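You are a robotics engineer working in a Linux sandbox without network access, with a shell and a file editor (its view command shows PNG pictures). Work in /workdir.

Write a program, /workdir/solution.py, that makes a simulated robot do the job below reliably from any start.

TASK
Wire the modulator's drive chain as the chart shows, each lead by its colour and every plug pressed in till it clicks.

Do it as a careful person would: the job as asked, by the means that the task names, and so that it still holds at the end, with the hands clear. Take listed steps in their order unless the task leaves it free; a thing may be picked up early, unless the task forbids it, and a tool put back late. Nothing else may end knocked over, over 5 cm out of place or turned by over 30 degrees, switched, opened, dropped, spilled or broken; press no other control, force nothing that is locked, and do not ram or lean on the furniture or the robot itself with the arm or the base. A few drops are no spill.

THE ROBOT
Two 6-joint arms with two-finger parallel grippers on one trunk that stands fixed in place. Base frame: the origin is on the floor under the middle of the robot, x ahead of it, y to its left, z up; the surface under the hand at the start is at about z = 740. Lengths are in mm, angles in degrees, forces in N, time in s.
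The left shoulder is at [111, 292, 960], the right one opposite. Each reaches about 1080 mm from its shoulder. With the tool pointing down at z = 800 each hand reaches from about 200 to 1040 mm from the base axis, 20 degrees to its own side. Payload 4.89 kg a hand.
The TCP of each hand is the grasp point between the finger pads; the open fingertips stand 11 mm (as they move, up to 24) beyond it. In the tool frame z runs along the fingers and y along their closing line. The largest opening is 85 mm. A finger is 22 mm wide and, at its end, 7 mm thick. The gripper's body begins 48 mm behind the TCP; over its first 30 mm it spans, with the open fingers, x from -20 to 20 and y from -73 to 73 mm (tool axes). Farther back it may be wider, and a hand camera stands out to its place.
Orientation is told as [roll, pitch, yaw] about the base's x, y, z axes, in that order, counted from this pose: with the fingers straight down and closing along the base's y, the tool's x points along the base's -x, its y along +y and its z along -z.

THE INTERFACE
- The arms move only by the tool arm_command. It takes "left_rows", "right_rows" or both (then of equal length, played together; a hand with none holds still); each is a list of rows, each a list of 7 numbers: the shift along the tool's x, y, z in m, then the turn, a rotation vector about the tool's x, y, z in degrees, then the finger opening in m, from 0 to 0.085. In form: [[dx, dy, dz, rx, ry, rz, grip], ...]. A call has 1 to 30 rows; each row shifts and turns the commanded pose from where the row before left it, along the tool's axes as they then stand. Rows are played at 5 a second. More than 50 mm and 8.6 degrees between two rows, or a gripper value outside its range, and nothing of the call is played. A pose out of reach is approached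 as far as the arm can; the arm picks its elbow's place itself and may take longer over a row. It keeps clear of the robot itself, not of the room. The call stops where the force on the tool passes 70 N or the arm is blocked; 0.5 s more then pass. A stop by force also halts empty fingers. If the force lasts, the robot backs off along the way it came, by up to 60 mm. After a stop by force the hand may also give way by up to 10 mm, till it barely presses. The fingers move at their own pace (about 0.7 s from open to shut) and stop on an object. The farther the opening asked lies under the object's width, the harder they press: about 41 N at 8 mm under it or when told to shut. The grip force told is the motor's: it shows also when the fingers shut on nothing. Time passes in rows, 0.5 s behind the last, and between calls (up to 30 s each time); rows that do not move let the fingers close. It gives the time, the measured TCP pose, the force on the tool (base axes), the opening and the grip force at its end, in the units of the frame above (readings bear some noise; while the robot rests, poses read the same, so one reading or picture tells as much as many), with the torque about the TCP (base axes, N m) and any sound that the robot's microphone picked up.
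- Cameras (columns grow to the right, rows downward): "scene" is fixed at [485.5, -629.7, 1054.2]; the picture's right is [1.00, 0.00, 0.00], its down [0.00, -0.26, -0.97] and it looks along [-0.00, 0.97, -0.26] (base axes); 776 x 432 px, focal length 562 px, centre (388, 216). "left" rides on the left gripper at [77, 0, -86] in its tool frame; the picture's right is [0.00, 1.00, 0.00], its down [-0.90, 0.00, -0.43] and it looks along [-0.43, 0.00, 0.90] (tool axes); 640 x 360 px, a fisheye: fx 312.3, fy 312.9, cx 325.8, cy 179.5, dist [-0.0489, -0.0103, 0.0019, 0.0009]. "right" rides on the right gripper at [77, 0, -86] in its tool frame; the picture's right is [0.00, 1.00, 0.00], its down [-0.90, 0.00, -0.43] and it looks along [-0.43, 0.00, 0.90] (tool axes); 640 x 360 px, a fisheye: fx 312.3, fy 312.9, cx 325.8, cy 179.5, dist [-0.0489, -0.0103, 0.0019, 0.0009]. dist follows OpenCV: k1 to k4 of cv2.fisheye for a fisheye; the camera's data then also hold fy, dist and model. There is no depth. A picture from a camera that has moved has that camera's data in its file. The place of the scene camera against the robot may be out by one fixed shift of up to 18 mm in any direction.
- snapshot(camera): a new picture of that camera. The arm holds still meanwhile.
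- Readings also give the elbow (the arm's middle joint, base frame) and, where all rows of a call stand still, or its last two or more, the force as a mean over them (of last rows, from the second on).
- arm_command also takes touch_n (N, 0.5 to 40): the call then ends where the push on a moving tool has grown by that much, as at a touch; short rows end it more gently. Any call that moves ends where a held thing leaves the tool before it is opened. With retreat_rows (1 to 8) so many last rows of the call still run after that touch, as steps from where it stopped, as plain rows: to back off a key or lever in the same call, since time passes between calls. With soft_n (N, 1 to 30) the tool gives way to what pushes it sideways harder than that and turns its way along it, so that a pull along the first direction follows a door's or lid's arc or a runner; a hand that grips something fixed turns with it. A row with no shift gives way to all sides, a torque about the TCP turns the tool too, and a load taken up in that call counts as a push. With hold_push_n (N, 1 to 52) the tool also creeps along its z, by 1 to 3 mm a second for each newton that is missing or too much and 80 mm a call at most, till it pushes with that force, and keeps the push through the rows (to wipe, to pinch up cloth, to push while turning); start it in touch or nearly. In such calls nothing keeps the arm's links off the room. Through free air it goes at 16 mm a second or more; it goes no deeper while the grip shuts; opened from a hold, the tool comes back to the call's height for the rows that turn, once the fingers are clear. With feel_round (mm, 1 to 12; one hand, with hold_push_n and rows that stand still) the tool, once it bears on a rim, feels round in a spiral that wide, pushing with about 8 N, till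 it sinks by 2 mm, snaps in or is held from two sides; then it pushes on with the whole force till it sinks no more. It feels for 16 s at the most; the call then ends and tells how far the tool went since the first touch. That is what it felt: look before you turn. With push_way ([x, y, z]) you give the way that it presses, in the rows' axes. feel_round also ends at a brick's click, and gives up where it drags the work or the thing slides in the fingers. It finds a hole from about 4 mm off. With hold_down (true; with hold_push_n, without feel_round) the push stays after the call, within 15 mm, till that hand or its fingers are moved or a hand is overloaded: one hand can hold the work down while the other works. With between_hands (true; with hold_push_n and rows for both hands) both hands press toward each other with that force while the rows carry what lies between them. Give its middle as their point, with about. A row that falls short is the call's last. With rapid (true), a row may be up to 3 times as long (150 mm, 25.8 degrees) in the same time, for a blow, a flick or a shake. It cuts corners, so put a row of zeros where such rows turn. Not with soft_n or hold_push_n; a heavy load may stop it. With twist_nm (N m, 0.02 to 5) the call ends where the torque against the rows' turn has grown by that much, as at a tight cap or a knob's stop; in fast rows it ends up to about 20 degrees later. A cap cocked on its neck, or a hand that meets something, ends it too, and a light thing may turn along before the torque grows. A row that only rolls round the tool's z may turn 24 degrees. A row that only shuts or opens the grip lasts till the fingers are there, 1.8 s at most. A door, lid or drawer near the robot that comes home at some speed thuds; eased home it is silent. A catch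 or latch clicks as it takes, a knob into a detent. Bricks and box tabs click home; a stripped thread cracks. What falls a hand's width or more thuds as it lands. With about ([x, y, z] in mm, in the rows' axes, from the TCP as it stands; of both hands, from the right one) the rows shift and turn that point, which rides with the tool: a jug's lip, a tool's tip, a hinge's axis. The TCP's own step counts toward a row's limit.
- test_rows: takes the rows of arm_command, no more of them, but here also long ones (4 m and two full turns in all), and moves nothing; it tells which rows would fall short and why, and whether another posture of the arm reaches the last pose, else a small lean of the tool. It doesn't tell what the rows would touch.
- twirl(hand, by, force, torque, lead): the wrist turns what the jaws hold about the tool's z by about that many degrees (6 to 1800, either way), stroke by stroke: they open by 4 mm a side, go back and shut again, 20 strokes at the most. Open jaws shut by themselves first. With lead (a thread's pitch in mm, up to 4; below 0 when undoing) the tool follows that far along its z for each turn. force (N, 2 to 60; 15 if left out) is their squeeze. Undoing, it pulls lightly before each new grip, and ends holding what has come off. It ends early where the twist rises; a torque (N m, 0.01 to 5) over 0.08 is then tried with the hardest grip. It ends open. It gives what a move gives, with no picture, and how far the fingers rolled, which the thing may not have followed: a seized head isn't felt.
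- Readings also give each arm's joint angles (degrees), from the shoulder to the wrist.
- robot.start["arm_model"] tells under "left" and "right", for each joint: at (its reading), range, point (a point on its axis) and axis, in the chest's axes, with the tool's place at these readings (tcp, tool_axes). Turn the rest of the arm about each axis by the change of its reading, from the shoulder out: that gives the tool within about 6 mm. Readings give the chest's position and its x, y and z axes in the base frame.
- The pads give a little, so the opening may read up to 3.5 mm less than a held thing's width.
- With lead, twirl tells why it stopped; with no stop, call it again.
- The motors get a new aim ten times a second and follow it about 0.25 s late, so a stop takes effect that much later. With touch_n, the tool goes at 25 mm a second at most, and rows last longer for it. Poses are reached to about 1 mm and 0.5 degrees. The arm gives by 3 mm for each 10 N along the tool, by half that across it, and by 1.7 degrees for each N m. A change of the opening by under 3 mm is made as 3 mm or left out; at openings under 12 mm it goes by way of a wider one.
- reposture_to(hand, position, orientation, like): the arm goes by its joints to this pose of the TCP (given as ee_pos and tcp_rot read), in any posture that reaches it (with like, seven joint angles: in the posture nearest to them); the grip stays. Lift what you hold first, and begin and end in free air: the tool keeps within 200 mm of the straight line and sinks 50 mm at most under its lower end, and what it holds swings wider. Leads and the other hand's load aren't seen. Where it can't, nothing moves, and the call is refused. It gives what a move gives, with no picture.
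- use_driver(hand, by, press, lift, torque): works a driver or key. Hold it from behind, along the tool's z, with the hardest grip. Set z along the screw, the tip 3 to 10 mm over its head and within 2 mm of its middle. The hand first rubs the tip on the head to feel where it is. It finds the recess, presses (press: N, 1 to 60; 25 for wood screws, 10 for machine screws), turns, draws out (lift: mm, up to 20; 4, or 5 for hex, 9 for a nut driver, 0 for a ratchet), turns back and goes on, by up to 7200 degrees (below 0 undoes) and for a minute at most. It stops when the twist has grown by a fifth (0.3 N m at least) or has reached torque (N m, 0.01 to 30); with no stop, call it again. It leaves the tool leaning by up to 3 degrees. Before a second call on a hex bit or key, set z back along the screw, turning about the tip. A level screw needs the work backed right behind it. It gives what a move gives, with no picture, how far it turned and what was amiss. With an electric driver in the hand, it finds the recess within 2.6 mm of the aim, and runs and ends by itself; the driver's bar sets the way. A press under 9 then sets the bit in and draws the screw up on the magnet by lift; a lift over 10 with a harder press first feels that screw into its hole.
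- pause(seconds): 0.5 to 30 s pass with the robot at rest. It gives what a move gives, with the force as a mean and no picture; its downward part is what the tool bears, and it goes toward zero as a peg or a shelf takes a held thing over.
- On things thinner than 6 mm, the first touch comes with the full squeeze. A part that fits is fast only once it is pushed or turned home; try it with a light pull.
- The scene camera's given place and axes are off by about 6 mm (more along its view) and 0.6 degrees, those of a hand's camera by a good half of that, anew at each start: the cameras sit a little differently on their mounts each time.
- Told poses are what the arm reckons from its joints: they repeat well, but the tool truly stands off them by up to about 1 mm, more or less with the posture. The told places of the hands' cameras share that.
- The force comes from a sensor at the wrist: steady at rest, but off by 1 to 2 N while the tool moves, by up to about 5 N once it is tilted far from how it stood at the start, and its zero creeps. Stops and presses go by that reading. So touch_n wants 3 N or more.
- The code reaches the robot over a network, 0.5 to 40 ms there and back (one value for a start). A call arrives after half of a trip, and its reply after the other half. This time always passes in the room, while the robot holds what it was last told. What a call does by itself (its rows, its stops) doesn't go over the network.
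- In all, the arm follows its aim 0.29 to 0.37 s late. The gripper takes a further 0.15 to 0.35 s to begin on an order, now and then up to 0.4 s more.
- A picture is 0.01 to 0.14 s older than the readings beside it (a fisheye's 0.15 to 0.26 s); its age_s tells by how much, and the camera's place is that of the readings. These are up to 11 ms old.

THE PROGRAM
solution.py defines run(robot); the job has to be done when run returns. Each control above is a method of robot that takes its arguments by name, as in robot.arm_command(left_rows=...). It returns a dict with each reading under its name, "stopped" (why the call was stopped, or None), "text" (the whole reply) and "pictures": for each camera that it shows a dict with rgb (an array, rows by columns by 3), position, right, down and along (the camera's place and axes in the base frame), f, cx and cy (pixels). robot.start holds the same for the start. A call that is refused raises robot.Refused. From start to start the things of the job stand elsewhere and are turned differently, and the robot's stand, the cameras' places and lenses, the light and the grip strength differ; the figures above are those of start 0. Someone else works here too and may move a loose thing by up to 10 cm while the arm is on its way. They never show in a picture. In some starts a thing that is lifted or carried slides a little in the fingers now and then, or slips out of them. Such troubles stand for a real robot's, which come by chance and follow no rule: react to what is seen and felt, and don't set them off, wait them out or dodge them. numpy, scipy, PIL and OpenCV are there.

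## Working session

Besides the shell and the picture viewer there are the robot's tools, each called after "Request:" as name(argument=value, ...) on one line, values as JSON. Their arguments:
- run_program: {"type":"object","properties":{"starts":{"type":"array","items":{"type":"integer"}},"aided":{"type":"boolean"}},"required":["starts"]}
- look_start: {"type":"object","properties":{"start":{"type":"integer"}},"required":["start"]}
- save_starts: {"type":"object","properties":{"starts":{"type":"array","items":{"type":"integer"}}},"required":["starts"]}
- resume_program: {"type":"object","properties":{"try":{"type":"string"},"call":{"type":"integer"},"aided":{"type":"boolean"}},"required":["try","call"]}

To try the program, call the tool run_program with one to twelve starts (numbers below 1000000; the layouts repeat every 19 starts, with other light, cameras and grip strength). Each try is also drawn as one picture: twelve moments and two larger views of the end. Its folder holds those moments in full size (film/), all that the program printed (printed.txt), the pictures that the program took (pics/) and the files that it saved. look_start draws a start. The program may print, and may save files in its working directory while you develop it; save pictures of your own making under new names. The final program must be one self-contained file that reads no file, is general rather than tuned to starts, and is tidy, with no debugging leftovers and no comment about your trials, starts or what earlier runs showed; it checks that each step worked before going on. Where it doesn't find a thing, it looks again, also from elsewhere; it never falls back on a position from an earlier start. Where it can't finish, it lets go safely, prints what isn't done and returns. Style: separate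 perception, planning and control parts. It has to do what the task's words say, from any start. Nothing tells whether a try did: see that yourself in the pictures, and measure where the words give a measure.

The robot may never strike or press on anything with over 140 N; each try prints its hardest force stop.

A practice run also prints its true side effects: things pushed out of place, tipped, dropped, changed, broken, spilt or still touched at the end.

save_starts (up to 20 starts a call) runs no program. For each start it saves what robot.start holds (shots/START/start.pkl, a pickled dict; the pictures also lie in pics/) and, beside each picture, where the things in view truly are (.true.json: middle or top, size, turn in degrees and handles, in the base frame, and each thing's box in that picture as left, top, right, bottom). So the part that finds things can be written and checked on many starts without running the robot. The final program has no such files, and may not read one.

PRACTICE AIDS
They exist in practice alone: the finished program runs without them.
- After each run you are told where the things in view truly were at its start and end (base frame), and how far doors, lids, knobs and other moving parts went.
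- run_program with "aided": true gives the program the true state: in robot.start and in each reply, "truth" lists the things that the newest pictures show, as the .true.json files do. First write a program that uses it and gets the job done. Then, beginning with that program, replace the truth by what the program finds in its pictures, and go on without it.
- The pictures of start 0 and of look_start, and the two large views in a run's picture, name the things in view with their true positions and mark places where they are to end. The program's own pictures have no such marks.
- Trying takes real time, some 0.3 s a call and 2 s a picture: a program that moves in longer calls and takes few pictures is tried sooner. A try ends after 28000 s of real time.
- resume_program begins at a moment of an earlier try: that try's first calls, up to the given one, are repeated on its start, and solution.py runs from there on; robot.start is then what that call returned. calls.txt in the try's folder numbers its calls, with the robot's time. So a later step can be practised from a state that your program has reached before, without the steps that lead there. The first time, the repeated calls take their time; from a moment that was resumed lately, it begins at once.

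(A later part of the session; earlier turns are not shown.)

```bash
cd /workdir && sed -n 1,420p solution.py
```

```text
"""Wires the modulator's drive chain: five coax leads, each into the two jacks that the chart gives.

The left hand does the work with its own camera. It takes a lying plug with its fingers leaning by
45 degrees, turns a quarter turn so that the pin points down, feels for the hole, sets the plug in
and presses on its back till it clicks. A plug that can't be taken where it lies is moved first.
Lengths are in mm, angles in degrees, forces in N, and places in the base frame.
"""

from collections import Counter
from functools import lru_cache
from itertools import cycle

import cv2
import numpy as np
from scipy.optimize import least_squares
from scipy.spatial.transform import Rotation

# The modules' jacks along the rail, by their distance from the first one.
JACKS = {
    "pulser out": 0.0, "switch gate": 65.0, "switch in": 105.0, "switch out": 145.0,
    "oscillator out": 217.5, "attenuator in": 290.0, "attenuator out": 330.0,
    "amplifier in": 387.0, "amplifier out": 433.0, "load in": 505.0,
}
CHART = {
    "red": ("oscillator out", "attenuator in"),
    "yellow": ("attenuator out", "switch in"),
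    "green": ("pulser out", "switch gate"),
    "blue": ("switch out", "amplifier in"),
    "white": ("amplifier out", "load in"),
}
PARTNER = {name: other for pair in CHART.values() for name, other in (pair, pair[::-1])}
COLOUR_AT = {name: colour for colour, pair in CHART.items() for name in pair}
JACK_PLACES = np.array(list(JACKS.values()))

TABLE_Z = 740.0
MODULE_HEIGHT, MODULE_DEPTH, RING_HEIGHT = 36.0, 74.0, 1.8
PLATE_HEIGHT, PLATE_DEPTH = 4.0, 104.0

# From the first jack: the table's left edge and the wall beside it; from the row: the front edge.
LEFT_EDGE, LEFT_WALL, FRONT_EDGE = -135.0, -160.0, -323.0

# A plug, measured from its pin's tip: the gold collar, then the coloured body and its taper.
PLUG_LENGTH, PLUG_RADIUS, END_RADIUS = 40.0, 7.0, 3.5
COLLAR_FROM, COLLAR_TO, TAPER_FROM = 10.0, 15.0, 34.5
SEATED_DEPTH, CORD_RADIUS = 9.5, 1.7
PLUG_WIDTH, CORD_WIDTH = 2 * PLUG_RADIUS, 2 * CORD_RADIUS

# Held by one plug at this height above the table, a lead hangs free.
HANGING_HEIGHT = 410.0

# The hand, in the tool frame.
CAMERA_PLACE = np.array([77.0, 0.0, -86.0])
PAD_HALF, PAD_END, WIDE_OPEN = 11.0, 24.0, 85.0

# Where the pads' lowest edge lies on a plug that is taken for plugging in.
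GRIP_BEHIND_TIP, GRIP_UNDER_AXIS = 31.0, 5.3

# The room that the elbow, the forearm's end and the two wrist joints need around them.
LINK_RADII = np.array([64.0, 72.0, 72.0, 72.0])


# ----------------------------------------------------------------------------------------------
# Geometry
# ----------------------------------------------------------------------------------------------

UP = np.array([0.0, 0.0, 1.0])
TOOL_DOWN = np.diag([-1.0, 1.0, -1.0])


def unit(v):
    v = np.asarray(v, float)
    return v / (np.linalg.norm(v, axis=-1, keepdims=True) + 1e-12)


def heading(degrees):
    """The level unit vector at this angle from the base's x."""
    return np.array([np.cos(np.radians(degrees)), np.sin(np.radians(degrees)), 0.0])


def bearing(v):
    return float(np.degrees(np.arctan2(v[1], v[0])))


def elevation(v):
    return float(np.degrees(np.arctan2(v[2], np.hypot(v[0], v[1]))))


def rising(yaw, rise):
    """The unit vector at this bearing and elevation."""
    return np.cos(np.radians(rise)) * heading(yaw) + np.sin(np.radians(rise)) * UP


def wrap(degrees):
    return (degrees + 180.0) % 360.0 - 180.0


def ramp(value, low, high):
    return np.clip((value - low) / (high - low), 0.0, 1.0)


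def level_distance(a, b):
    return np.linalg.norm((np.asarray(a) - b)[..., :2], axis=-1)


class Pose:
    """The TCP's place and the hand's angles; a positive pitch leans the fingers toward the camera's side."""

    def __init__(self, place, pitch, yaw, roll=0.0):
        self.place = np.array(place, float)
        self.pitch, self.yaw, self.roll = self.angles = np.array([pitch, yaw, roll], float)
        self.axes = Rotation.from_euler("xyz", [roll, pitch, yaw], degrees=True).as_matrix() @ TOOL_DOWN

    @classmethod
    def putting(cls, local, point, *angles):
        """The pose at these angles that puts a point of the tool frame at a point in space."""
        pose = cls(point, *angles)
        return pose.moved(-pose.axes @ local)

    def point(self, local):
        return self.place + np.asarray(local, float) @ self.axes.T

    def moved(self, by):
        return Pose(self.place + by, *self.angles)

    def toward(self, other, part):
        angles = self.angles + part * (other.angles - self.angles)
        return Pose(self.place + part * (other.place - self.place), *angles)

    def turn_to(self, other):
        """The rotation vector (degrees, in this pose's axes) that leads to the other's axes."""
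        return Rotation.from_matrix(self.axes.T @ other.axes).as_rotvec(degrees=True)

    def steps_through(self, poses, step, turn_step):
        """Even steps from this pose through the others."""
        steps = []
        for start, end in zip([self, *poses], poses):
            count = max(1.0, np.linalg.norm(end.place - start.place) / step,
                        np.linalg.norm(end.angles - start.angles) / turn_step)
            steps += [start.toward(end, part) for part in np.linspace(0, 1, int(np.ceil(count)) + 1)[1:]]
        return steps


class Arm:
    """The left arm's links, to tell what it reaches and where its wrist then stands."""

    def __init__(self, start):
        model, chest_axes = start["arm_model"]["left"], np.array(start["chest axes"], float)
        points = np.array(start["chest position"]) + np.array([*model["point"], model["tcp"]]) @ chest_axes
        axes = np.array(model["axis"]) @ chest_axes
        across = axes[1]
        self.shoulder = points[0]
        self.fore_aside, self.wrist_aside = (points[4:6] - points[0]) @ across
        self.upper, self.fore = (np.linalg.norm(np.cross(points[b] - points[a], across)) for a, b in ((1, 3), (3, 4)))
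        self.wrist, self.tool = np.abs(axes[5:] @ (points[7] - points[5]))

    def _plane(self, pose):
        """The wrist's middle, the bearing of the arm's plane, and the last joint's angle."""
        middle = pose.point([0, 0, -self.tool])
        radius = max(level_distance(middle, self.shoulder), abs(self.wrist_aside))
        pan = bearing(middle - self.shoulder) - np.degrees(np.arcsin(self.wrist_aside / radius))
        across, (_, y, z) = heading(pan + 90), pose.axes.T
        return middle, pan, np.degrees(np.arctan2(-z @ np.cross(across, y), across @ y))

    def untwisted(self, pose):
        """The same pose with its yaw counted the way that the last joint has to turn."""
        _, pan, twist = self._plane(pose)
        return Pose(pose.place, pose.pitch, pan + twist + wrap(pose.yaw - pan - twist), pose.roll)

    def links(self, pose):
        """The elbow, the forearm's end and the two wrist joints; how much farther the arm can fold before it
        meets itself; and whether it is neither stretched nor twisted too far."""
        middle, pan, twist = self._plane(pose)
        across = heading(pan + 90)
        joint = middle - self.wrist * unit(np.cross(pose.axes[:, 2], across))
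        root, end = self.shoulder + self.fore_aside * across, joint + (self.fore_aside - self.wrist_aside) * across
        stretch, way = np.linalg.norm(end - root), unit(end - root)
        ahead = min((stretch ** 2 + self.upper ** 2 - self.fore ** 2) / (2 * stretch), self.upper)
        elbow = root + ahead * way + np.sqrt(self.upper ** 2 - ahead ** 2) * np.cross(way, across)
        slack = min(stretch - 156, level_distance([middle, pose.place], self.shoulder).min() - 212)
        easy = abs(twist) < 168 and stretch < self.upper + self.fore - 12
        return np.array([elbow, end, joint, middle]), slack, easy


def pad_end(opening):
    return PAD_END - 13.0 * (opening / WIDE_OPEN) ** 2


def hand_boxes(opening):
    """The hand as boxes (low corner, high corner) in the tool frame; the fingers' boxes come first."""
    half, end = opening / 2.0, pad_end(opening)
    boxes = []
    for x, y0, y1, z0, z1 in ((PAD_HALF, half, half + 7.5, end - 20, end),
                              (PAD_HALF, half, half + 12, end - 40, end - 16),
                              (15, half, half + 25, end - 62, end - 38),
                              (20, half + 8, max(half + 32, 50), end - 80, end - 50)):
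        boxes += [((-x, y0, z0), (x, y1, z1)), ((-x, -y1, z0), (x, -y0, z1))]
    boxes += [((-20, -68, -100), (20, 68, -56)), ((-38, -38, -240), (38, 38, -100)),
              ((-55, -22, -122), (-34, 22, -84)), ((38, -22, -125), (100, 22, -84))]
    return np.array(boxes, float)


def box_points(box, spacing):
    ticks = [np.linspace(a, b, int(np.ceil((b - a) / spacing)) + 1) for a, b in zip(*box)]
    return np.stack(np.meshgrid(*ticks), -1).reshape(-1, 3)


@lru_cache(maxsize=None)
def hand_points(opening):
    """Points all over the pads, and all over the rest of the hand."""
    boxes = hand_boxes(opening)
    return (np.vstack([box_points(box, 6.0) for box in boxes[:4]]),
            np.vstack([box_points(box, 15.0) for box in boxes[4:]]))


class View:
    """A fisheye picture with its camera, corrected by the mount's error (shift, turn, zoom)."""

    def __init__(self, picture, mount=None):
        self.picture = picture
        self.maps = {}
        mount = np.zeros(7) if mount is None else mount
        told = np.array([picture["right"], picture["down"], picture["along"]], float).T
        u, _, vt = np.linalg.svd(told)
        told = u @ vt
        self.eye = np.asarray(picture["position"], float) + told @ mount[:3]
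        self.axes = told @ Rotation.from_rotvec(mount[3:6], degrees=True).as_matrix()
        self.focal = np.array([picture["f"], picture["fy"]], float) * (1.0 + mount[6] / 100.0)
        self.centre = np.array([picture["cx"], picture["cy"]], float)
        self.dist = np.asarray(picture["dist"], float)

    @property
    def rgb(self):
        return np.asarray(self.picture["rgb"], np.float32)

    def _stretch(self, angle):
        k, a2 = self.dist, angle * angle
        return 1.0 + a2 * (k[0] + a2 * (k[1] + a2 * (k[2] + a2 * k[3])))

    def project(self, points):
        local = (np.asarray(points, float) - self.eye) @ self.axes
        aside = np.hypot(local[..., 0], local[..., 1]) + 1e-9
        angle = np.minimum(np.arctan2(aside, local[..., 2]), 1.5)
        return self.centre + self.focal * local[..., :2] * (angle * self._stretch(angle) / aside)[..., None]

    def shows(self, points, margin=4.0):
        pixels = self.project(points)
        size = np.array(self.picture["rgb"].shape[1::-1])
        inside = np.all((pixels > margin) & (pixels < size - 1 - margin), axis=-1)
        return inside & (np.linalg.norm(pixels - size / 2.0, axis=-1) < 0.485 * size[0] - margin)

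    def sample(self, image, points):
        """The values of an image of this view at a grid of points in space."""
        pixels = self.project(points).astype(np.float32)
        flat = pixels.reshape(-1, pixels.shape[-2], 2) if pixels.ndim > 2 else pixels.reshape(1, -1, 2)
        values = cv2.remap(image, flat[..., 0], flat[..., 1], cv2.INTER_LINEAR)
        return values.reshape(pixels.shape[:-1] + image.shape[2:])


def level_grid(x_range, y_range, z, step):
    """Points on a level plane; rows run along x and columns along y."""
    x, y = np.meshgrid(np.arange(*x_range, step), np.arange(*y_range, step), indexing="ij")
    return np.stack([x, y, np.full_like(x, z, dtype=float)], -1).astype(float)


def peaks(score, floor, apart):
    """Rows and columns of the local maxima above the floor, best first."""
    top = cv2.dilate(score, np.ones((2 * apart + 1, 2 * apart + 1), np.uint8))
    rows, cols = np.nonzero((score >= top) & (score > floor))
    order = np.argsort(-score[rows, cols])
    return rows[order], cols[order]


# ----------------------------------------------------------------------------------------------
# Perception: the rail and its jacks
# ----------------------------------------------------------------------------------------------

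def jack_score(rgb, step):
    """How much each pixel of a top view looks like a dark hole inside a gold ring."""
    smooth = cv2.GaussianBlur(rgb, (0, 0), 0.8 / step)
    red, blue = smooth[..., 0], smooth[..., 2]
    gold = (red - blue) / (red + blue + 20.0)
    brighter, golden = [], []
    for angle in np.arange(0, 360, 30):
        dx, dy = heading(angle)[:2] * 5.2 / step
        shift = np.array([[1, 0, dx], [0, 1, dy]], np.float32)
        ring = cv2.warpAffine(np.dstack([red, gold]), shift, red.shape[::-1])
        brighter.append((ring[..., 0] - red) / (ring[..., 0] + 30.0))
        golden.append(ring[..., 1])
    contrast = np.sort(brighter, axis=0)[1]
    return np.maximum(contrast, 0) * np.clip(np.median(golden, axis=0) / 0.3, 0, 1)


def find_jack_row(views):
    """The rough places of all jacks, from the row of gold rings that matches their spacing."""
    grid = level_grid((350, 950), (-300, 750), TABLE_Z + MODULE_HEIGHT, 1.0)
    score = np.max([jack_score(view.sample(view.rgb, grid), 1.0) * view.shows(grid) for view in views], axis=0)
    rows, cols = peaks(score.astype(np.float32), 0.12, 6)
    spots = grid[rows[:40], cols[:40]]
    best, best_count = None, 0.0
    for a in spots:
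        for b in spots:
            span = np.linalg.norm(b - a)
            if span < 100 or b[1] > a[1]:
                continue
            gaps = JACK_PLACES[None, :] - JACK_PLACES[:, None]
            for i, j in zip(*np.nonzero(np.abs(gaps / span - 1.0) < 0.04)):
                jacks = a + np.outer((JACK_PLACES - JACK_PLACES[i]) / gaps[i, j], b - a)
                miss = np.linalg.norm(jacks[:, None] - spots[None], axis=-1).min(axis=1)
                count = np.sum(np.clip(1.0 - (miss / 4.0) ** 2, 0, 1))
                if count > best_count:
                    best, best_count = jacks, count
    return best if best_count >= 5.0 else None


def sight_jack(view, jack, reach):
    """The pixel of the jack's middle if it shows plainly within reach of where it is expected."""
    ray = jack - view.eye
    if not view.shows(jack, 14) or -ray[2] < 0.3 * np.linalg.norm(ray):
        return None
    step, half = 0.4, reach + 10.0
    grid = level_grid((jack[0] - half, jack[0] + half), (jack[1] - half, jack[1] + half), jack[2], step)
    patch = view.sample(view.rgb, grid)
    score = jack_score(patch, step) * (np.linalg.norm(grid - jack, axis=-1) < reach)
    if score.max() < 0.25:
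        return None
    middle = grid[np.unravel_index(np.argmax(score), score.shape)]
    red = patch[..., 0]
    for _ in range(4):
        off = np.linalg.norm(grid - middle, axis=-1)
        ring, hole = np.median(red[np.abs(off - 5.2) < 0.8]), red[off < 1.5].mean()
        dark = np.clip((ring - red) / max(ring - hole, 1.0) - 0.25, 0, 0.5) * (off < 4.8)
        if dark.sum() < 1.0:
            return None
        middle = np.tensordot(dark, grid, 2) / dark.sum()
    return view.project(middle)


def calibrate(pictures, rough_jacks):
    """The camera mount's error and the jacks' places that together explain all pictures, or None."""
    def jacks_of(rail):
        return rail[:3] + np.outer(JACK_PLACES, heading(rail[3]))

    def misfit(values):
        views, jacks = [View(picture, values[:7]) for picture in pictures], jacks_of(values[7:])
        errors = [(views[k].project(jacks[j]) - pixel) / 0.4 for k, j, pixel in sightings]
        return np.concatenate(errors + [values[:7] / [4, 4, 5, 0.4, 0.4, 0.4, 0.3]])

    row = rough_jacks[-1] - rough_jacks[0]
    first = rough_jacks.mean(axis=0) - unit(row) * JACK_PLACES.mean()
    values = np.r_[np.zeros(7), first, bearing(row)]
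    for reach in (12.0, 6.0, 3.0):
        sightings = []
        for k, picture in enumerate(pictures):
            view = View(picture, values[:7])
            for j, jack in enumerate(jacks_of(values[7:])):
                pixel = sight_jack(view, jack, reach) if np.linalg.norm(jack - view.eye) < 330 else None
                if pixel is not None:
                    sightings.append((k, j, pixel))
        if len(sightings) < 14:
            return None
        fit = least_squares(misfit, values, loss="soft_l1")
        values = fit.x
    if np.median(np.abs(fit.fun[:-7])) > 1.2:
        return None
    return values[:7], jacks_of(values[7:]) - RING_HEIGHT * UP


# ----------------------------------------------------------------------------------------------
# Perception: plugs and cords
# ----------------------------------------------------------------------------------------------

def tints(rgb):
    """Log ratios of red and of blue to green, which shading hardly changes."""
    logs = np.log(rgb + 8.0)
    return np.stack([logs[..., 0] - logs[..., 1], logs[..., 2] - logs[..., 1]], -1)


def colour_maps(rgb, table_tint):
    """For each lead colour, for gold and for the bare table: how much each pixel looks like it."""
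    rgb = cv2.GaussianBlur(rgb, (0, 0), 0.6)
    reddish, bluish = np.moveaxis(tints(rgb) - table_tint, -1, 0)
    lit = ramp(rgb.max(axis=-1), 22.0, 40.0)
    blue = np.log(rgb[..., 2] + 8.0)
    bare = (np.abs(reddish) < 0.1) & (bluish > -0.2) & (bluish < 0.07) & (lit > 0.99)
    level = np.median(blue[bare] if bare.any() else blue)
    bare &= blue > level - 0.7
    for _ in range(2):
        weight = cv2.GaussianBlur(bare.astype(np.float32), (0, 0), 18) + 1e-4
        ground = (cv2.GaussianBlur(blue * bare, (0, 0), 18) + 1e-4 * level) / weight
        bare &= np.abs(blue - ground + 0.05) < 0.2
    neutral = (ramp(reddish, -0.3, -0.2) * ramp(reddish, 0.1, 0.03)
               * ramp(bluish, -0.04, 0.04) * ramp(bluish, 0.45, 0.35))
    maps = {
        "red": ramp(reddish, 0.25, 0.7) * ramp(bluish, -0.45, -0.15) * lit,
        "yellow": ramp(bluish, -0.15, -0.5) * ramp(reddish, -0.2, -0.05) * ramp(reddish, 0.4, 0.25) * lit,
        "green": ramp(reddish, -0.12, -0.45) * ramp(bluish, 0.05, -0.1) * lit,
        "blue": ramp(bluish, 0.28, 0.55) * ramp(reddish, -0.08, -0.2) * lit,
        "white": ramp(blue - ground, 0.04, 0.2) * neutral,
        "gold": ramp(bluish, -0.12, -0.4) * ramp(reddish, -0.05, 0.08) * ramp(reddish, 0.75, 0.55) * lit,
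        "faint gold": ramp(bluish, -0.04, -0.17) * ramp(reddish, -0.05, 0.02) * ramp(reddish, 0.9, 0.7) * lit,
        "orange": ramp(bluish, -0.12, -0.4) * ramp(reddish, 0.14, 0.24) * ramp(reddish, 0.75, 0.55) * lit,
    }
    maps["table"] = (ramp(np.abs(reddish), 0.16, 0.1) * ramp(np.abs(bluish + 0.04), 0.22, 0.14)
                     * ramp(blue - ground, -0.8, -0.6) * (1.0 - maps["white"]))
    return {name: values.astype(np.float32) for name, values in maps.items()}


class Plug:
    """A plug's pose: its middle and the way that its pin points."""

    def __init__(self, middle, way, score=0.0):
        self.middle, self.way, self.score = np.asarray(middle, float), unit(way), float(score)

    def at(self, behind_tip):
        return self.middle + self.way * (PLUG_LENGTH / 2 - behind_tip)

    def seen_from(self, pose):
        """The same plug in the tool frame of a hand at this pose."""
        return Plug((self.middle - pose.place) @ pose.axes, self.way @ pose.axes)
```

```bash
cd /workdir && sed -n 420,980p solution.py
```

```text
def plug_templates(angle):
    """Weights on the body's colour and on gold for a plug seen from above, at 1 mm a pixel."""
    x, y = np.mgrid[-28:29, -28:29].astype(np.float32)
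    way = heading(angle)
    s, t = PLUG_LENGTH / 2 - (x * way[0] + y * way[1]), np.abs(y * way[0] - x * way[1])
    radius = np.interp(s, [TAPER_FROM, PLUG_LENGTH], [PLUG_RADIUS, END_RADIUS])
    body = (s > COLLAR_TO + 1) & (s < PLUG_LENGTH - 1) & (t < radius - 1.5)
    beside = (s > COLLAR_FROM) & (s < PLUG_LENGTH + 4) & (t > radius + 1.5) & (t < 12)
    ahead = (s > 1) & (s < COLLAR_FROM - 1.5) & (t < 8)
    cord = (s > PLUG_LENGTH + 1) & (s < PLUG_LENGTH + 6) & (t < 1.6)
    collar = (s > COLLAR_FROM + 0.5) & (s < COLLAR_TO - 0.5) & (t < PLUG_RADIUS - 1)

    def mean(mask):
        return mask.astype(np.float32) / mask.sum()

    return 0.6 * mean(body) + 0.15 * mean(cord) - 0.5 * mean(beside) - 0.25 * mean(ahead), \
        0.3 * mean(collar) - 0.15 * mean(ahead)


def spot_plugs(view, colour, x_range, y_range, z):
    """Rough poses of the plugs of one colour that lie about level at height z, best first."""
    grid = level_grid(x_range, y_range, z, 1.0)
    seen = view.shows(grid).astype(np.float32)
    body, gold = view.sample(view.maps[colour], grid) * seen, view.sample(view.maps["faint gold"], grid) * seen
    angles = np.arange(0, 360, 15)
    scores = np.array([cv2.filter2D(body, -1, on_body) + cv2.filter2D(gold, -1, on_gold)
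                       for on_body, on_gold in map(plug_templates, angles)])
    best = scores.max(axis=0)
    return distinct([Plug(grid[r, c], heading(angles[scores[:, r, c].argmax()]), best[r, c])
                     for r, c in zip(*peaks(best, 0.55, 5))])[:5]


def distinct(plugs):
    """The plugs, best first, without those that overlap a better one."""
    kept = []
    for plug in sorted(plugs, key=lambda p: -p.score):
        body = np.array([plug.at(s) for s in (12, 20, 28, 36)])[:, None, :2]
        if all(np.linalg.norm(body - np.array([other.at(s) for s in range(6, 42, 3)])[:, :2], axis=-1).min() > 9
               for other in kept):
            kept.append(plug)
    return kept


def plug_match(view, colour, middles, ways):
    """How well the edges of a plug at each of these poses lie on the view's colour edges (0 to 1)."""
    sight = unit(view.eye - middles)
    side = unit(np.cross(ways, sight))
    face = np.cross(side, ways)
    ahead = np.sign(np.sum(sight * ways, -1))[:, None]
    whole = view.maps.setdefault(colour + " plug", np.maximum(view.maps[colour], view.maps["gold"]))

    def value(image, s, t, height):
        s, t, height = (np.broadcast_to(v, (len(middles), np.shape(s + t)[-1]))[..., None] for v in (s, t, height))
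        points = middles[:, None] + (PLUG_LENGTH / 2 - s) * ways[:, None] + t * side[:, None] + height * face[:, None]
        return view.sample(image, points)

    def edge(image, s, t, height, ds, dt):
        steps = [value(image, s - k * ds, t - k * dt, height) - value(image, s + k * ds, t + k * dt, height)
                 for k in (0.6, 1.5)]
        return np.mean(steps, axis=(0, 2))

    s = np.tile(np.arange(COLLAR_FROM + 1.5, PLUG_LENGTH, 2.0), 2)
    sign = np.repeat([-1.0, 1.0], len(s) // 2)
    sides = edge(whole, s, sign * np.interp(s, [TAPER_FROM, PLUG_LENGTH], [PLUG_RADIUS, END_RADIUS]), 0.0, 0.0, sign)
    t = np.array([-5.5, -4.5, -3.5, -2.5, 2.5, 3.5, 4.5, 5.5])
    arc = np.sqrt(PLUG_RADIUS ** 2 - t ** 2)
    front = edge(whole, np.full(8, COLLAR_FROM), t, -ahead * arc, -1.0, 0.0)
    seam = edge(view.maps["orange" if colour == "yellow" else "gold"], np.full(8, COLLAR_TO), t, arc, 1.0, 0.0)
    if colour != "yellow":
        seam = (seam + edge(view.maps[colour], np.full(8, COLLAR_TO), t, arc, -1.0, 0.0)) / 2
    return 0.6 * sides + 0.2 * front + 0.2 * seam


def fit_plug(views, colour, guess, free_height):
    """The pose near the guess that best matches the views; one view fits a level plug at the guess's height."""
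    def poses(values):
        yaw, rise = np.radians(values[:, 3]), np.radians(values[:, 4])
        return values[:, :3], np.stack([np.cos(yaw) * np.cos(rise), np.sin(yaw) * np.cos(rise), np.sin(rise)], -1)

    best = np.array([*guess.middle, bearing(guess.way), elevation(guess.way)])
    spread = np.array([2.5, 2.5, 3.0 * free_height, 7.0, 9.0 * free_height])
    random = np.random.default_rng(0)
    for _ in range(9):
        trials = best + spread * random.standard_normal((250, 5))
        trials[0] = best
        scores = np.mean([plug_match(view, colour, *poses(trials)) for view in views], axis=0)
        top = np.argsort(-scores)[:8]
        best, spread = trials[top].mean(axis=0), spread * 0.7
    middle, way = poses(best[None])
    return Plug(middle[0], way[0], scores[top[0]])


def fit_held_plug(view, colour, guess):
    """The plug between the fingers, which may sit farther in or out than guessed."""
    middles = guess.middle + np.outer(np.arange(-14.0, 14.1, 0.5), guess.way)
    scores = plug_match(view, colour, middles, np.tile(guess.way, (len(middles), 1)))
    return Plug(middles[scores.argmax()], guess.way, scores.max())


def finger_mask(view, pose, opening):
    """1 where the view is free of the hand's own fingers and inside the lens' circle."""
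    height, width = view.picture["rgb"].shape[:2]
    mask = np.zeros((height, width), np.uint8)
    cv2.circle(mask, (width // 2, height // 2), int(0.48 * width), 1, -1)
    for box in hand_boxes(opening)[:8]:
        pixels = view.project(pose.point(box_points(box + [[-1.5] * 3, [1.5] * 3], 12.0)))
        cv2.fillConvexPoly(mask, cv2.convexHull(np.round(pixels).astype(np.int32)), 0)
    return mask.astype(np.float32)


class TopView:
    """Colour maps of a level patch, each point taken from the view that sees it most squarely."""

    def __init__(self, views, x_range, y_range, z, step):
        self.grid, self.step = level_grid(x_range, y_range, z, step), step
        steep = np.array([unit(view.eye - self.grid)[..., 2] * (view.sample(view.maps["open"], self.grid) > 0.99)
                          for view in views])
        choice, self.seen = steep.argmax(axis=0), steep.max(axis=0) > 0.3
        self.maps = {}
        for name in (*CHART, "table"):
            layers = np.array([view.sample(view.maps[name], self.grid) for view in views])
            self.maps[name] = np.take_along_axis(layers, choice[None], 0)[0] * self.seen

    def cells(self, points):
        index = np.round((np.asarray(points)[..., :2] - self.grid[0, 0, :2]) / self.step).astype(int)
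        index = np.clip(index, 0, np.array(self.grid.shape[:2]) - 1)
        return index[..., 0], index[..., 1]

    def footprint(self, plugs, margin):
        mask = np.zeros(self.grid.shape[:2], np.uint8)
        for plug in plugs:
            ends = [tuple(int(v) for v in self.cells(plug.at(s))[::-1]) for s in (5, PLUG_LENGTH - 5)]
            cv2.line(mask, *ends, 1, int(2 * (PLUG_RADIUS + margin) / self.step))
        return mask > 0

    def distance_to(self, mask):
        return cv2.distanceTransform((~mask).astype(np.uint8), cv2.DIST_L2, 5) * self.step

    def bulky(self, plugs):
        """Where something stands that is wider than any plug or cord."""
        other = ((self.maps["table"] < 0.5) & self.seen & ~self.footprint(plugs, 5.0)).astype(np.uint8)
        size = int(15 / self.step) | 1
        return cv2.morphologyEx(other, cv2.MORPH_OPEN, np.ones((size, size), np.uint8)) > 0

    def trace_cord(self, colour, plug, length):
        """Points every 5 mm along the cord behind a plug, each with the cord's way toward the plug."""
        point, way, trace = plug.at(PLUG_LENGTH), unit(plug.way * [1, 1, 0]), []
        while len(trace) < length / 5.0:
            turns = np.arange(-40.0, 41.0, 4.0)
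            ways = np.array([heading(bearing(way) + turn) for turn in turns])
            ahead = point - ways[:, None] * np.arange(3.0, 10.0)[:, None]
            support = np.mean([self.maps[colour][self.cells(ahead + aside * np.cross(UP, ways)[:, None])]
                               for aside in (-1, 0, 1)], axis=(0, 2)) - np.abs(turns) / 400
            if support.max() < 0.25:
                break
            way = ways[support.argmax()]
            point = point - 5.0 * way
            trace.append((point, way))
        return trace


# ----------------------------------------------------------------------------------------------
# Planning
# ----------------------------------------------------------------------------------------------

class Bench:
    """The rail's place, what has been plugged in, and the room that arm and hand have."""

    def __init__(self, jacks, arm):
        self.arm = arm
        self.jacks = dict(zip(JACKS, jacks))
        self.origin = jacks[0] - MODULE_HEIGHT * UP
        self.along = unit(jacks[-1] - jacks[0])
        self.back = np.cross(UP, self.along)
        self.yaw = bearing(self.back)
        self.table_z = float(self.origin[2])
        self.plugged, self.clicked = set(), set()
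        self.clutter = []

    def point(self, along, back, height=0.0):
        return self.origin + along * self.along + back * self.back + height * UP

    def local(self, points):
        """Distances along the rail, behind the row of jacks and above the table."""
        offset = np.asarray(points) - self.origin
        return offset @ self.along, offset @ self.back, offset[..., 2]

    def off_rail(self, points):
        """Level distances from the modules and from the plate that they stand on."""
        along, back, _ = self.local(points)
        beyond = np.abs(along - JACK_PLACES[-1] / 2) - JACK_PLACES[-1] / 2
        return (np.maximum(np.abs(back) - MODULE_DEPTH / 2, beyond - 31),
                np.maximum(np.abs(back) - PLATE_DEPTH / 2, beyond - 55))

    def ground(self, point):
        """The height of the table, the plate or the module under a point."""
        off_modules, off_plate = self.off_rail(point)
        return self.table_z + (MODULE_HEIGHT if off_modules < 0 else PLATE_HEIGHT if off_plate < 0 else 0.0)

    @staticmethod
    def side(name):
        """1 if the jack for the same lead's other end lies farther along the rail, else -1."""
        return np.sign(JACKS[PARTNER[name]] - JACKS[name])

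    def open_jacks(self, colour):
        return [name for name in CHART[colour] if name not in self.plugged]

    def anchor(self, colour):
        """The jack that holds one end of a lead, or None."""
        return next((self.jacks[name] for name in CHART[colour] if name in self.plugged), None)

    def forget(self, name):
        self.plugged.discard(name)
        self.clicked.discard(name)

    def room(self, pose, opening, at_jack=None):
        """How far hand and arm stay from table, rail, clutter, chart, wall and the plugs in other jacks."""
        links, slack, easy = self.arm.links(pose)
        if slack < 8 or not easy:
            return -100.0
        pads, rest = (pose.point(points) for points in hand_points(round(opening)))
        points = np.vstack([pads, rest])
        along, back, height = self.local(points)
        off_modules, off_plate = self.off_rail(points)
        gaps = [np.maximum(off_modules, height - MODULE_HEIGHT + 4), np.maximum(off_plate, height - 0.5),
                height[len(pads):] - 10, np.maximum(70 + 0.5 * height - back, height - 285), along - LEFT_WALL - 15]
        for name in self.plugged - {at_jack}:
            aside = np.hypot(along - JACKS[name], back)
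            gaps.append(np.maximum(aside - PLUG_RADIUS - 2, height - MODULE_HEIGHT - PLUG_LENGTH))
        for top, distance in self.clutter:
            gaps.append(np.maximum(distance[top.cells(points)], height - 55))
        along, back, height = self.local(links)
        gaps += [along - LEFT_WALL - LINK_RADII, height - LINK_RADII - 28,
                 np.maximum(82 + 0.5 * height - back, height - 273) - LINK_RADII]
        return float(min(gap.min() for gap in gaps))

    def kept_clear(self, pose, spare=0.0):
        """The pose, moved away if the arm would else fold onto itself or come too near the wall."""
        for _ in range(12):
            links, slack, _ = self.arm.links(pose)
            lack = np.max(LEFT_WALL + LINK_RADII - self.local(links)[0])
            if slack < spare - 0.5:
                pose = pose.moved(min(spare - slack, 30.0) * unit((pose.place - self.arm.shoulder) * [1, 1, 0]))
            elif lack > 0.1:
                pose = pose.moved(min(lack, 60.0) * self.along)
            else:
                break
        return pose

    def middle(self, pose):
        """The pose in the middle of the free space that has the same angles and is no lower."""
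        place = self.point(230, -145, max(pose.place[2] - self.table_z, 150.0))
        return self.kept_clear(Pose(place, *pose.angles), 30.0)

    def eased(self, pose, opening, margin):
        """The pose, moved toward the middle of the free space as far as it takes to have room."""
        middle = self.middle(pose)
        for part in np.arange(0.0, 1.0, 0.03):
            candidate = pose.toward(middle, part)
            if self.room(candidate, opening) >= margin:
                break
        return self.arm.untwisted(candidate)

    def carrying(self, local, place, pitch, yaw, margin):
        """A pose that has a held point at a place, with as much of this backward pitch as the arm allows there."""
        while pitch < 0 and self.arm.links(Pose.putting(local, place, pitch, yaw))[1] < 20:
            pitch += 5
        return self.eased(Pose.putting(local, place, pitch, yaw), PLUG_WIDTH, margin)

    def viewpoint(self, target, distance, pitch, turn=0.0, slant=0.0):
        """A pose whose camera stands at this distance from the target, its line of sight slanted
        from the vertical away from the camera's side."""
        sight = np.sin(np.radians(slant)) * heading(self.yaw + turn) - np.cos(np.radians(slant)) * UP
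        return self.eased(Pose.putting(CAMERA_PLACE, target - distance * sight, pitch, self.yaw + turn), WIDE_OPEN, 12)

    def route(self, start, goal, opening, height=170.0):
        """Poses that lead to the goal: straight where that is short, else at a height above the table."""
        goal = self.arm.untwisted(goal)
        first, last = (pose.moved(max(self.table_z + height - pose.place[2], 0.0) * UP) for pose in (start, goal))
        higher = max(first.place, last.place, key=lambda place: place[2])
        detour = [self.middle(Pose(higher, *pose.angles)) for pose in (start, goal)]
        routes = [[first, last, goal], [first, *detour, last, goal]]
        if level_distance(start.place, goal.place) < 120 and np.linalg.norm(goal.angles - start.angles) < 35:
            routes.insert(0, [goal])
        enough = min(self.room(start, opening), self.room(goal, opening), 8.0) - 1.0
        return max(routes, key=lambda poses: min(enough, *(self.room(pose, opening)
                                                           for pose in start.steps_through(poses, 30.0, 12.0))))


class Grasp:
    """A way to take a plug or a cord: as the pads shut, their lowest edge lies at a point under it."""

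    def __init__(self, point, pitch, yaw, opening, thickness):
        self.point, self.opening, self.thickness = np.asarray(point, float), opening, thickness
        self.edge = np.array([-PAD_HALF * np.sign(pitch), 0.0, pad_end(thickness)])
        self.pose = Pose.putting(self.edge, self.point, pitch, yaw)
        self.pin_turn, self.pin_rise = 180.0, 0.0
        self.cost = 0.0

    def lying_plug(self, pose):
        """Where the plug of a leaning grasp should lie while the hand stands at this pose."""
        way, above = (rising(pose.yaw + 180, self.pin_rise + turn) for turn in (0, 90))
        return Plug(pose.point(self.edge) + GRIP_UNDER_AXIS * above + (GRIP_BEHIND_TIP - PLUG_LENGTH / 2) * way, way)

    @property
    def plugging_pitch(self):
        return self.pose.pitch - self.pin_rise - 90

    def swept(self, below):
        """The points, up to a height above the pads' edge, that the pads pass as they shut."""
        box = ((-PAD_HALF, self.thickness / 2, self.edge[2] - 24), (PAD_HALF, self.opening / 2 + 9, self.edge[2]))
        points = box_points(box, 1.5)
        points = self.pose.point(np.vstack([points, points * [1, -1, 1]]))
        return points[points[:, 2] < self.point[2] + below]


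class Site:
    """What lies around a plug, for judging where the fingers can go."""

    def __init__(self, top, colour, plug, others):
        self.top, self.colour, self.plug = top, colour, plug
        self.cord = top.trace_cord(colour, plug, 170.0)
        self.plugs = top.footprint(others, 1.0)
        self.leads = np.max([top.maps[name] for name in CHART], axis=0) > 0.45
        self.own = top.footprint([plug], 2.5)
        foreign = np.max([top.maps[name] for name in CHART if name not in (colour, "yellow", "white")], axis=0)
        self.crossed = np.sum((foreign > 0.5) & top.footprint([plug], -2.0)) * top.step ** 2 > 12

    def _area(self, mask, points):
        hit = np.zeros(mask.shape, np.uint8)
        hit[self.top.cells(points)] = 1
        size = int(np.ceil(1.5 / self.top.step))
        return float(np.sum(mask & (cv2.dilate(hit, np.ones((size, size), np.uint8)) > 0)) * self.top.step ** 2)

    def crowding(self, grasp, above_cords):
        """The area (square mm) of other plugs and of cords that the pads would meet."""
        if grasp.thickness > CORD_WIDTH:
            plugs, own = self.plugs & ~self.own, self.own
        else:
            plugs, own = self.plugs | self.own, level_distance(self.top.grid, grasp.point) < 2
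            for point, _ in self.cord:
                if level_distance(point, grasp.point) < 22:
                    own |= level_distance(self.top.grid, point) < 4.2
        area = self._area(plugs, grasp.swept(12.0))
        return area + (0.15 if above_cords else 1.0) * self._area(self.leads & ~own, grasp.swept(6.0))


def first_with_room(bench, site, grasps, tolerance):
    """The cheapest of the grasps, counting their crowding, that the hand has room for."""
    best = None
    for grasp in sorted(grasps, key=lambda g: g.cost):
        if best is not None and grasp.cost >= best.cost:
            break
        if min(bench.room(grasp.pose.moved(lift * UP), grasp.opening) for lift in (0, 70)) > 3:
            crowding = site.crowding(grasp, grasp.point[2] - bench.ground(grasp.point) > CORD_WIDTH)
            grasp.cost += crowding
            if crowding <= tolerance and (best is None or grasp.cost < best.cost):
                best = grasp
    return best


def settled(bench, plug):
    """The plug, put down on its ground if it seems to hover just above it."""
    rise = elevation(plug.way) if abs(elevation(plug.way)) > 4.5 else 0.0
    rim = (COLLAR_FROM if rise < 0 else TAPER_FROM) - PLUG_LENGTH / 2
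    rest = bench.ground(plug.middle) + np.array([PLUG_RADIUS, rim]) @ heading(rise)[:2]
    if plug.middle[2] > rest + 4.2:
        return plug
    return Plug(np.r_[plug.middle[:2], rest], rising(bearing(plug.way), rise), plug.score)


def opening_for(thickness, askew):
    return round(thickness + 8 + 0.55 * abs(askew))


def leaning_grasps(bench, plug):
    """Grasps from which about a quarter turn of the hand brings the pin straight down."""
    rise, yaw = elevation(plug.way), bearing(-plug.way)
    point = plug.at(GRIP_BEHIND_TIP) - GRIP_UNDER_AXIS * rising(yaw + 180, rise + 90)
    point[2] = point[2] - 0.6 if point[2] > bench.ground(point) + 2.5 else bench.ground(point)
    grasps = []
    for lean in (45.0, 36.0):
        for askew in (0, 10, -10, 20, -20):
            grasps.append(Grasp(point, lean + rise, yaw + askew, opening_for(PLUG_WIDTH, askew), PLUG_WIDTH))
            grasps[-1].pin_rise, grasps[-1].cost = rise, 0.5 * abs(askew) + 0.7 * abs(lean - 45) + 0.4 * abs(rise)
    return grasps


def plugging_grasp(bench, site, tolerance):
    """A leaning grasp on the site's plug, if the plug lies well for one."""
    plug = site.plug
    lies_well = -28 < elevation(plug.way) < 14 and plug.middle[2] - bench.ground(plug.middle) < 20
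    if not lies_well or site.crossed and tolerance < 20:
        return None
    return first_with_room(bench, site, leaning_grasps(bench, plug), tolerance)


def shifting_grasp(bench, site, random):
    """Any grasp, on the plug or on its cord, that will do for moving the plug elsewhere."""
    plug, handles, grasps = site.plug, [], []
    for behind_tip in (25.0, 31.0, 18.0):
        point, cost = plug.at(behind_tip), 0.3 * abs(behind_tip - 25)
        ground = bench.ground(point)
        for z in {max(point[2] - 9.0, ground), max(point[2] - 7.0, ground + CORD_WIDTH + 0.7)}:
            handles.append((np.r_[point[:2], z], plug.way, PLUG_WIDTH, cost + 2.5 * max(z + 7.0 - point[2], 0.0)))
    for index, (point, way) in list(enumerate(site.cord))[3::3]:
        handles.append((np.r_[point[:2], bench.ground(point)], way, CORD_WIDTH, 25 + 0.5 * index))
    for point, way, thickness, cost in handles:
        for pitch in (0.0, 20.0, -20.0, 35.0, -35.0, 48.0, 60.0):
            for askew in (0, 18, -18, 35, -35):
                for pin_turn in (180.0, 0.0):
                    yaw = bearing(way) - pin_turn + askew
                    grasp = Grasp(point, pitch, yaw, opening_for(thickness, askew), thickness)
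                    grasp.pin_turn = pin_turn
                    grasp.cost = cost + 0.15 * abs(pitch) + 0.3 * abs(askew) + 10 * (pin_turn == 0) + random()
                    grasps.append(grasp)
    return first_with_room(bench, site, grasps, 150.0)


def free_table(bench, top, colour):
    """For each point of the table, how far the nearest thing is that isn't this lead."""
    along, back, _ = bench.local(top.grid)
    taken = np.max([top.maps[name] for name in CHART if name != colour], axis=0) > 0.4
    taken = cv2.morphologyEx(taken.astype(np.uint8), cv2.MORPH_OPEN, np.ones((2, 2), np.uint8)) > 0
    taken |= (bench.clutter[0][1] < 10) | (along < LEFT_EDGE + 20) | (back < FRONT_EDGE + 15)
    return top.distance_to(taken)


def parking_grasp(bench, top, colour, grasp, others):
    """The grasp's like at a free spot of the table where the plug will be easy to take."""
    anchor, free, choices = bench.anchor(colour), free_table(bench, top, colour), []
    free = np.minimum(free, top.distance_to(top.footprint(others, 0.0)))
    on_cord = grasp.thickness < PLUG_WIDTH
    for along in np.arange(50.0, JACK_PLACES[-1] + 30, 12.0):
        for back in np.arange(-230.0, -120.0, 15.0):
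            spot = bench.point(along, back)
            if anchor is None:
                way, cost = -bench.back, abs(level_distance(spot, grasp.point) - 90) / 8
            else:
                way, cost = unit((spot - anchor) * [1, 1, 0]), abs(level_distance(spot, anchor) - 185) / 3
                if level_distance(spot, anchor) > 215:
                    continue
            strip = spot + np.outer([-30, -15, 0, 15, 30], way)
            cost += 0.08 * abs(back + 185) - min(free[top.cells(strip)].min(), 35)
            choices.append((cost, spot - 35 * on_cord * way, way))
    for _, spot, way in sorted(choices, key=lambda choice: choice[0]):
        for turn in (0, 25, -25):
            point = np.r_[spot[:2], bench.table_z]
            goal = Grasp(point, grasp.pose.pitch, bearing(way) + turn - grasp.pin_turn, grasp.opening, grasp.thickness)
            later = leaning_grasps(bench, Plug(point + 35 * on_cord * way, heading(bearing(way) + turn)))[0]
            if bench.room(goal.pose, goal.opening) > 4 and bench.room(later.pose, later.opening) > 8:
                return goal
    return None


def plan_landing(bench, top, colour, others):
    """The jack for a lead's first plug, and the spot on which its other plug is let down on the way.

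    The spot lies aslant toward the lead's other jack, so that the cord passes well beside the first plug.
    The plug that is let down tips over and comes to lie a little nearer to the rail.
    """
    free, off_plugs, choices = free_table(bench, top, colour), top.distance_to(top.footprint(others, 0.0)), []
    for name in CHART[colour]:
        foot = np.r_[bench.jacks[name][:2], bench.table_z]
        for turn in np.arange(20.0, 51.0, 5.0):
            way = heading(bench.yaw + 180 + bench.side(name) * turn)
            spot = foot + 235 * way
            cramped = (bench.local(spot)[0] > JACK_PLACES[-1] + 20
                       or bench.room(Pose(spot + HANGING_HEIGHT * UP, 0, bench.yaw), PLUG_WIDTH) < 3)
            aside = bench.side(name) * np.cross(UP, way)
            lying = Plug(spot - 22 * way + 35 * aside, way)
            later = leaning_grasps(bench, lying)[0]
            patch = top.cells([lying.middle + a * way + b * aside for a in range(-30, 31, 15) for b in (-15, 0, 15)])
            cost = 0.4 * abs(turn - 38) - np.minimum(free[patch], 25).mean() - 0.7 * min(off_plugs[patch].min(), 30)
            choices.append((cost + 100 * cramped + 20 * (bench.room(later.pose, later.opening) < 8), name, spot))
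    return min(choices, key=lambda choice: choice[0])[1:]


def plugging_angles(bench, name, pitch, tip, turn=0.0):
    """The hand's angles for setting a plug into a jack, turned from facing the rail as wished if there is room."""
    def room(angle):
        poses = (Pose.putting(tip, bench.jacks[name] + offset, pitch, bench.yaw + angle)
                 for offset in (-5 * UP, 60 * bench.back + 80 * UP))
        return min(8.0, *(bench.room(pose, 24, name) for pose in poses))

    return pitch, bench.yaw + max(sorted(range(-36, 37, 6), key=lambda angle: abs(angle - turn)), key=room)


def pressing_angles(bench, name, yaw):
    """The hand's angles for pressing on a plug's back: as nearly upright as the room allows."""
    def room(lean):
        pose = Pose.putting([0, 0, PAD_END], bench.jacks[name] + 28 * UP, lean[0], yaw, lean[1])
        return min(4.0, bench.room(pose, 8, name))

    pitch, roll = max(((0, 0), (0, 4), (0, 7), (-5, 7), (0, 10), (-8, 10), (-8, 13)), key=room)
    return pitch, yaw, roll


def loop_path(bench, name):
    """Places for a second plug's tip that leave the cord's loop behind the rail, clear of the jacks."""
    start, span = JACKS[PARTNER[name]], JACKS[name] - JACKS[PARTNER[name]]
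    if abs(span) < 120:
        path = ((1, -90, 170), (1, 20, 220), (1, 60, 195), (1, 60, 110), (1, 25, 80))
    else:
        path = ((0.6, -90, 150), (0.6, 20, 190), (0.65, 55, 170), (0.85, 50, 110), (1, 15, 85))
    return [bench.point(start + part * span, back, height) for part, back, height in path]


def search_pattern():
    """Offsets (ahead of the hand, beside it) at which to try a pin, likeliest first."""
    offsets = [(ahead, aside) for ahead in np.arange(-10.0, 10.1, 2.5) for aside in (0.0, -2.5, 2.5)]
    return sorted(offsets, key=lambda offset: np.hypot(offset[0], 2.4 * offset[1]))[:19]


# ----------------------------------------------------------------------------------------------
# Control: one hand
# ----------------------------------------------------------------------------------------------

class Setback(Exception):
    """A step didn't work; the hand has to be freed and the bench looked over again."""


class Hand:
    """Moves one arm through poses in the base frame and keeps its last readings."""

    def __init__(self, robot, side):
        self.robot, self.side = robot, side
        self.clicks = 0
        self.keep_clear = lambda pose: pose
        self.aim = Pose(np.zeros(3), 0, 0)
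        self._read(robot.start)
        self.aim, self.opening = self.pose, min(self.width, WIDE_OPEN)

    def _read(self, reply):
        roll, pitch, yaw = reply[self.side + "_tcp_rot"]
        self.pose = Pose(reply[self.side + "_ee_pos"], pitch, self.aim.yaw + wrap(yaw - self.aim.yaw), roll)
        self.force = np.array(reply.get(self.side + "_mean force", reply[self.side + "_wrist_force"]), float)
        self.width = float(reply[self.side + "_width"])
        self.stopped = reply["stopped"]
        self.clicks += any(sound in str(reply.get("heard")) for sound in ("snap", "click"))

    def _play(self, steps, options):
        """Plays one call's rows and keeps track of the commanded pose, also where the call is stopped."""
        pairs = list(zip([self.aim, *steps], steps))
        rows = [[*map(float, a.axes.T @ (b.place - a.place) / 1000.0), *map(float, a.turn_to(b)), self.opening / 1000.0]
                for a, b in pairs]
        try:
            reply = self.robot.arm_command(**{self.side + "_rows": rows}, **options)
        except self.robot.Refused as refusal:
            raise Setback("a move was refused: " + str(refusal)) from refusal
        self.aim = steps[-1]
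        if reply["stopped"]:
            place = np.array(reply[self.side + "_ee_pos"])
            line = [a.toward(b, part) for a, b in pairs for part in np.linspace(0, 1, 21)]
            self.aim = min(line, key=lambda pose: np.linalg.norm(pose.place - place))
        self._read(reply)
        if self.stopped and "row's line" not in self.stopped:
            self.aim = self.pose
```

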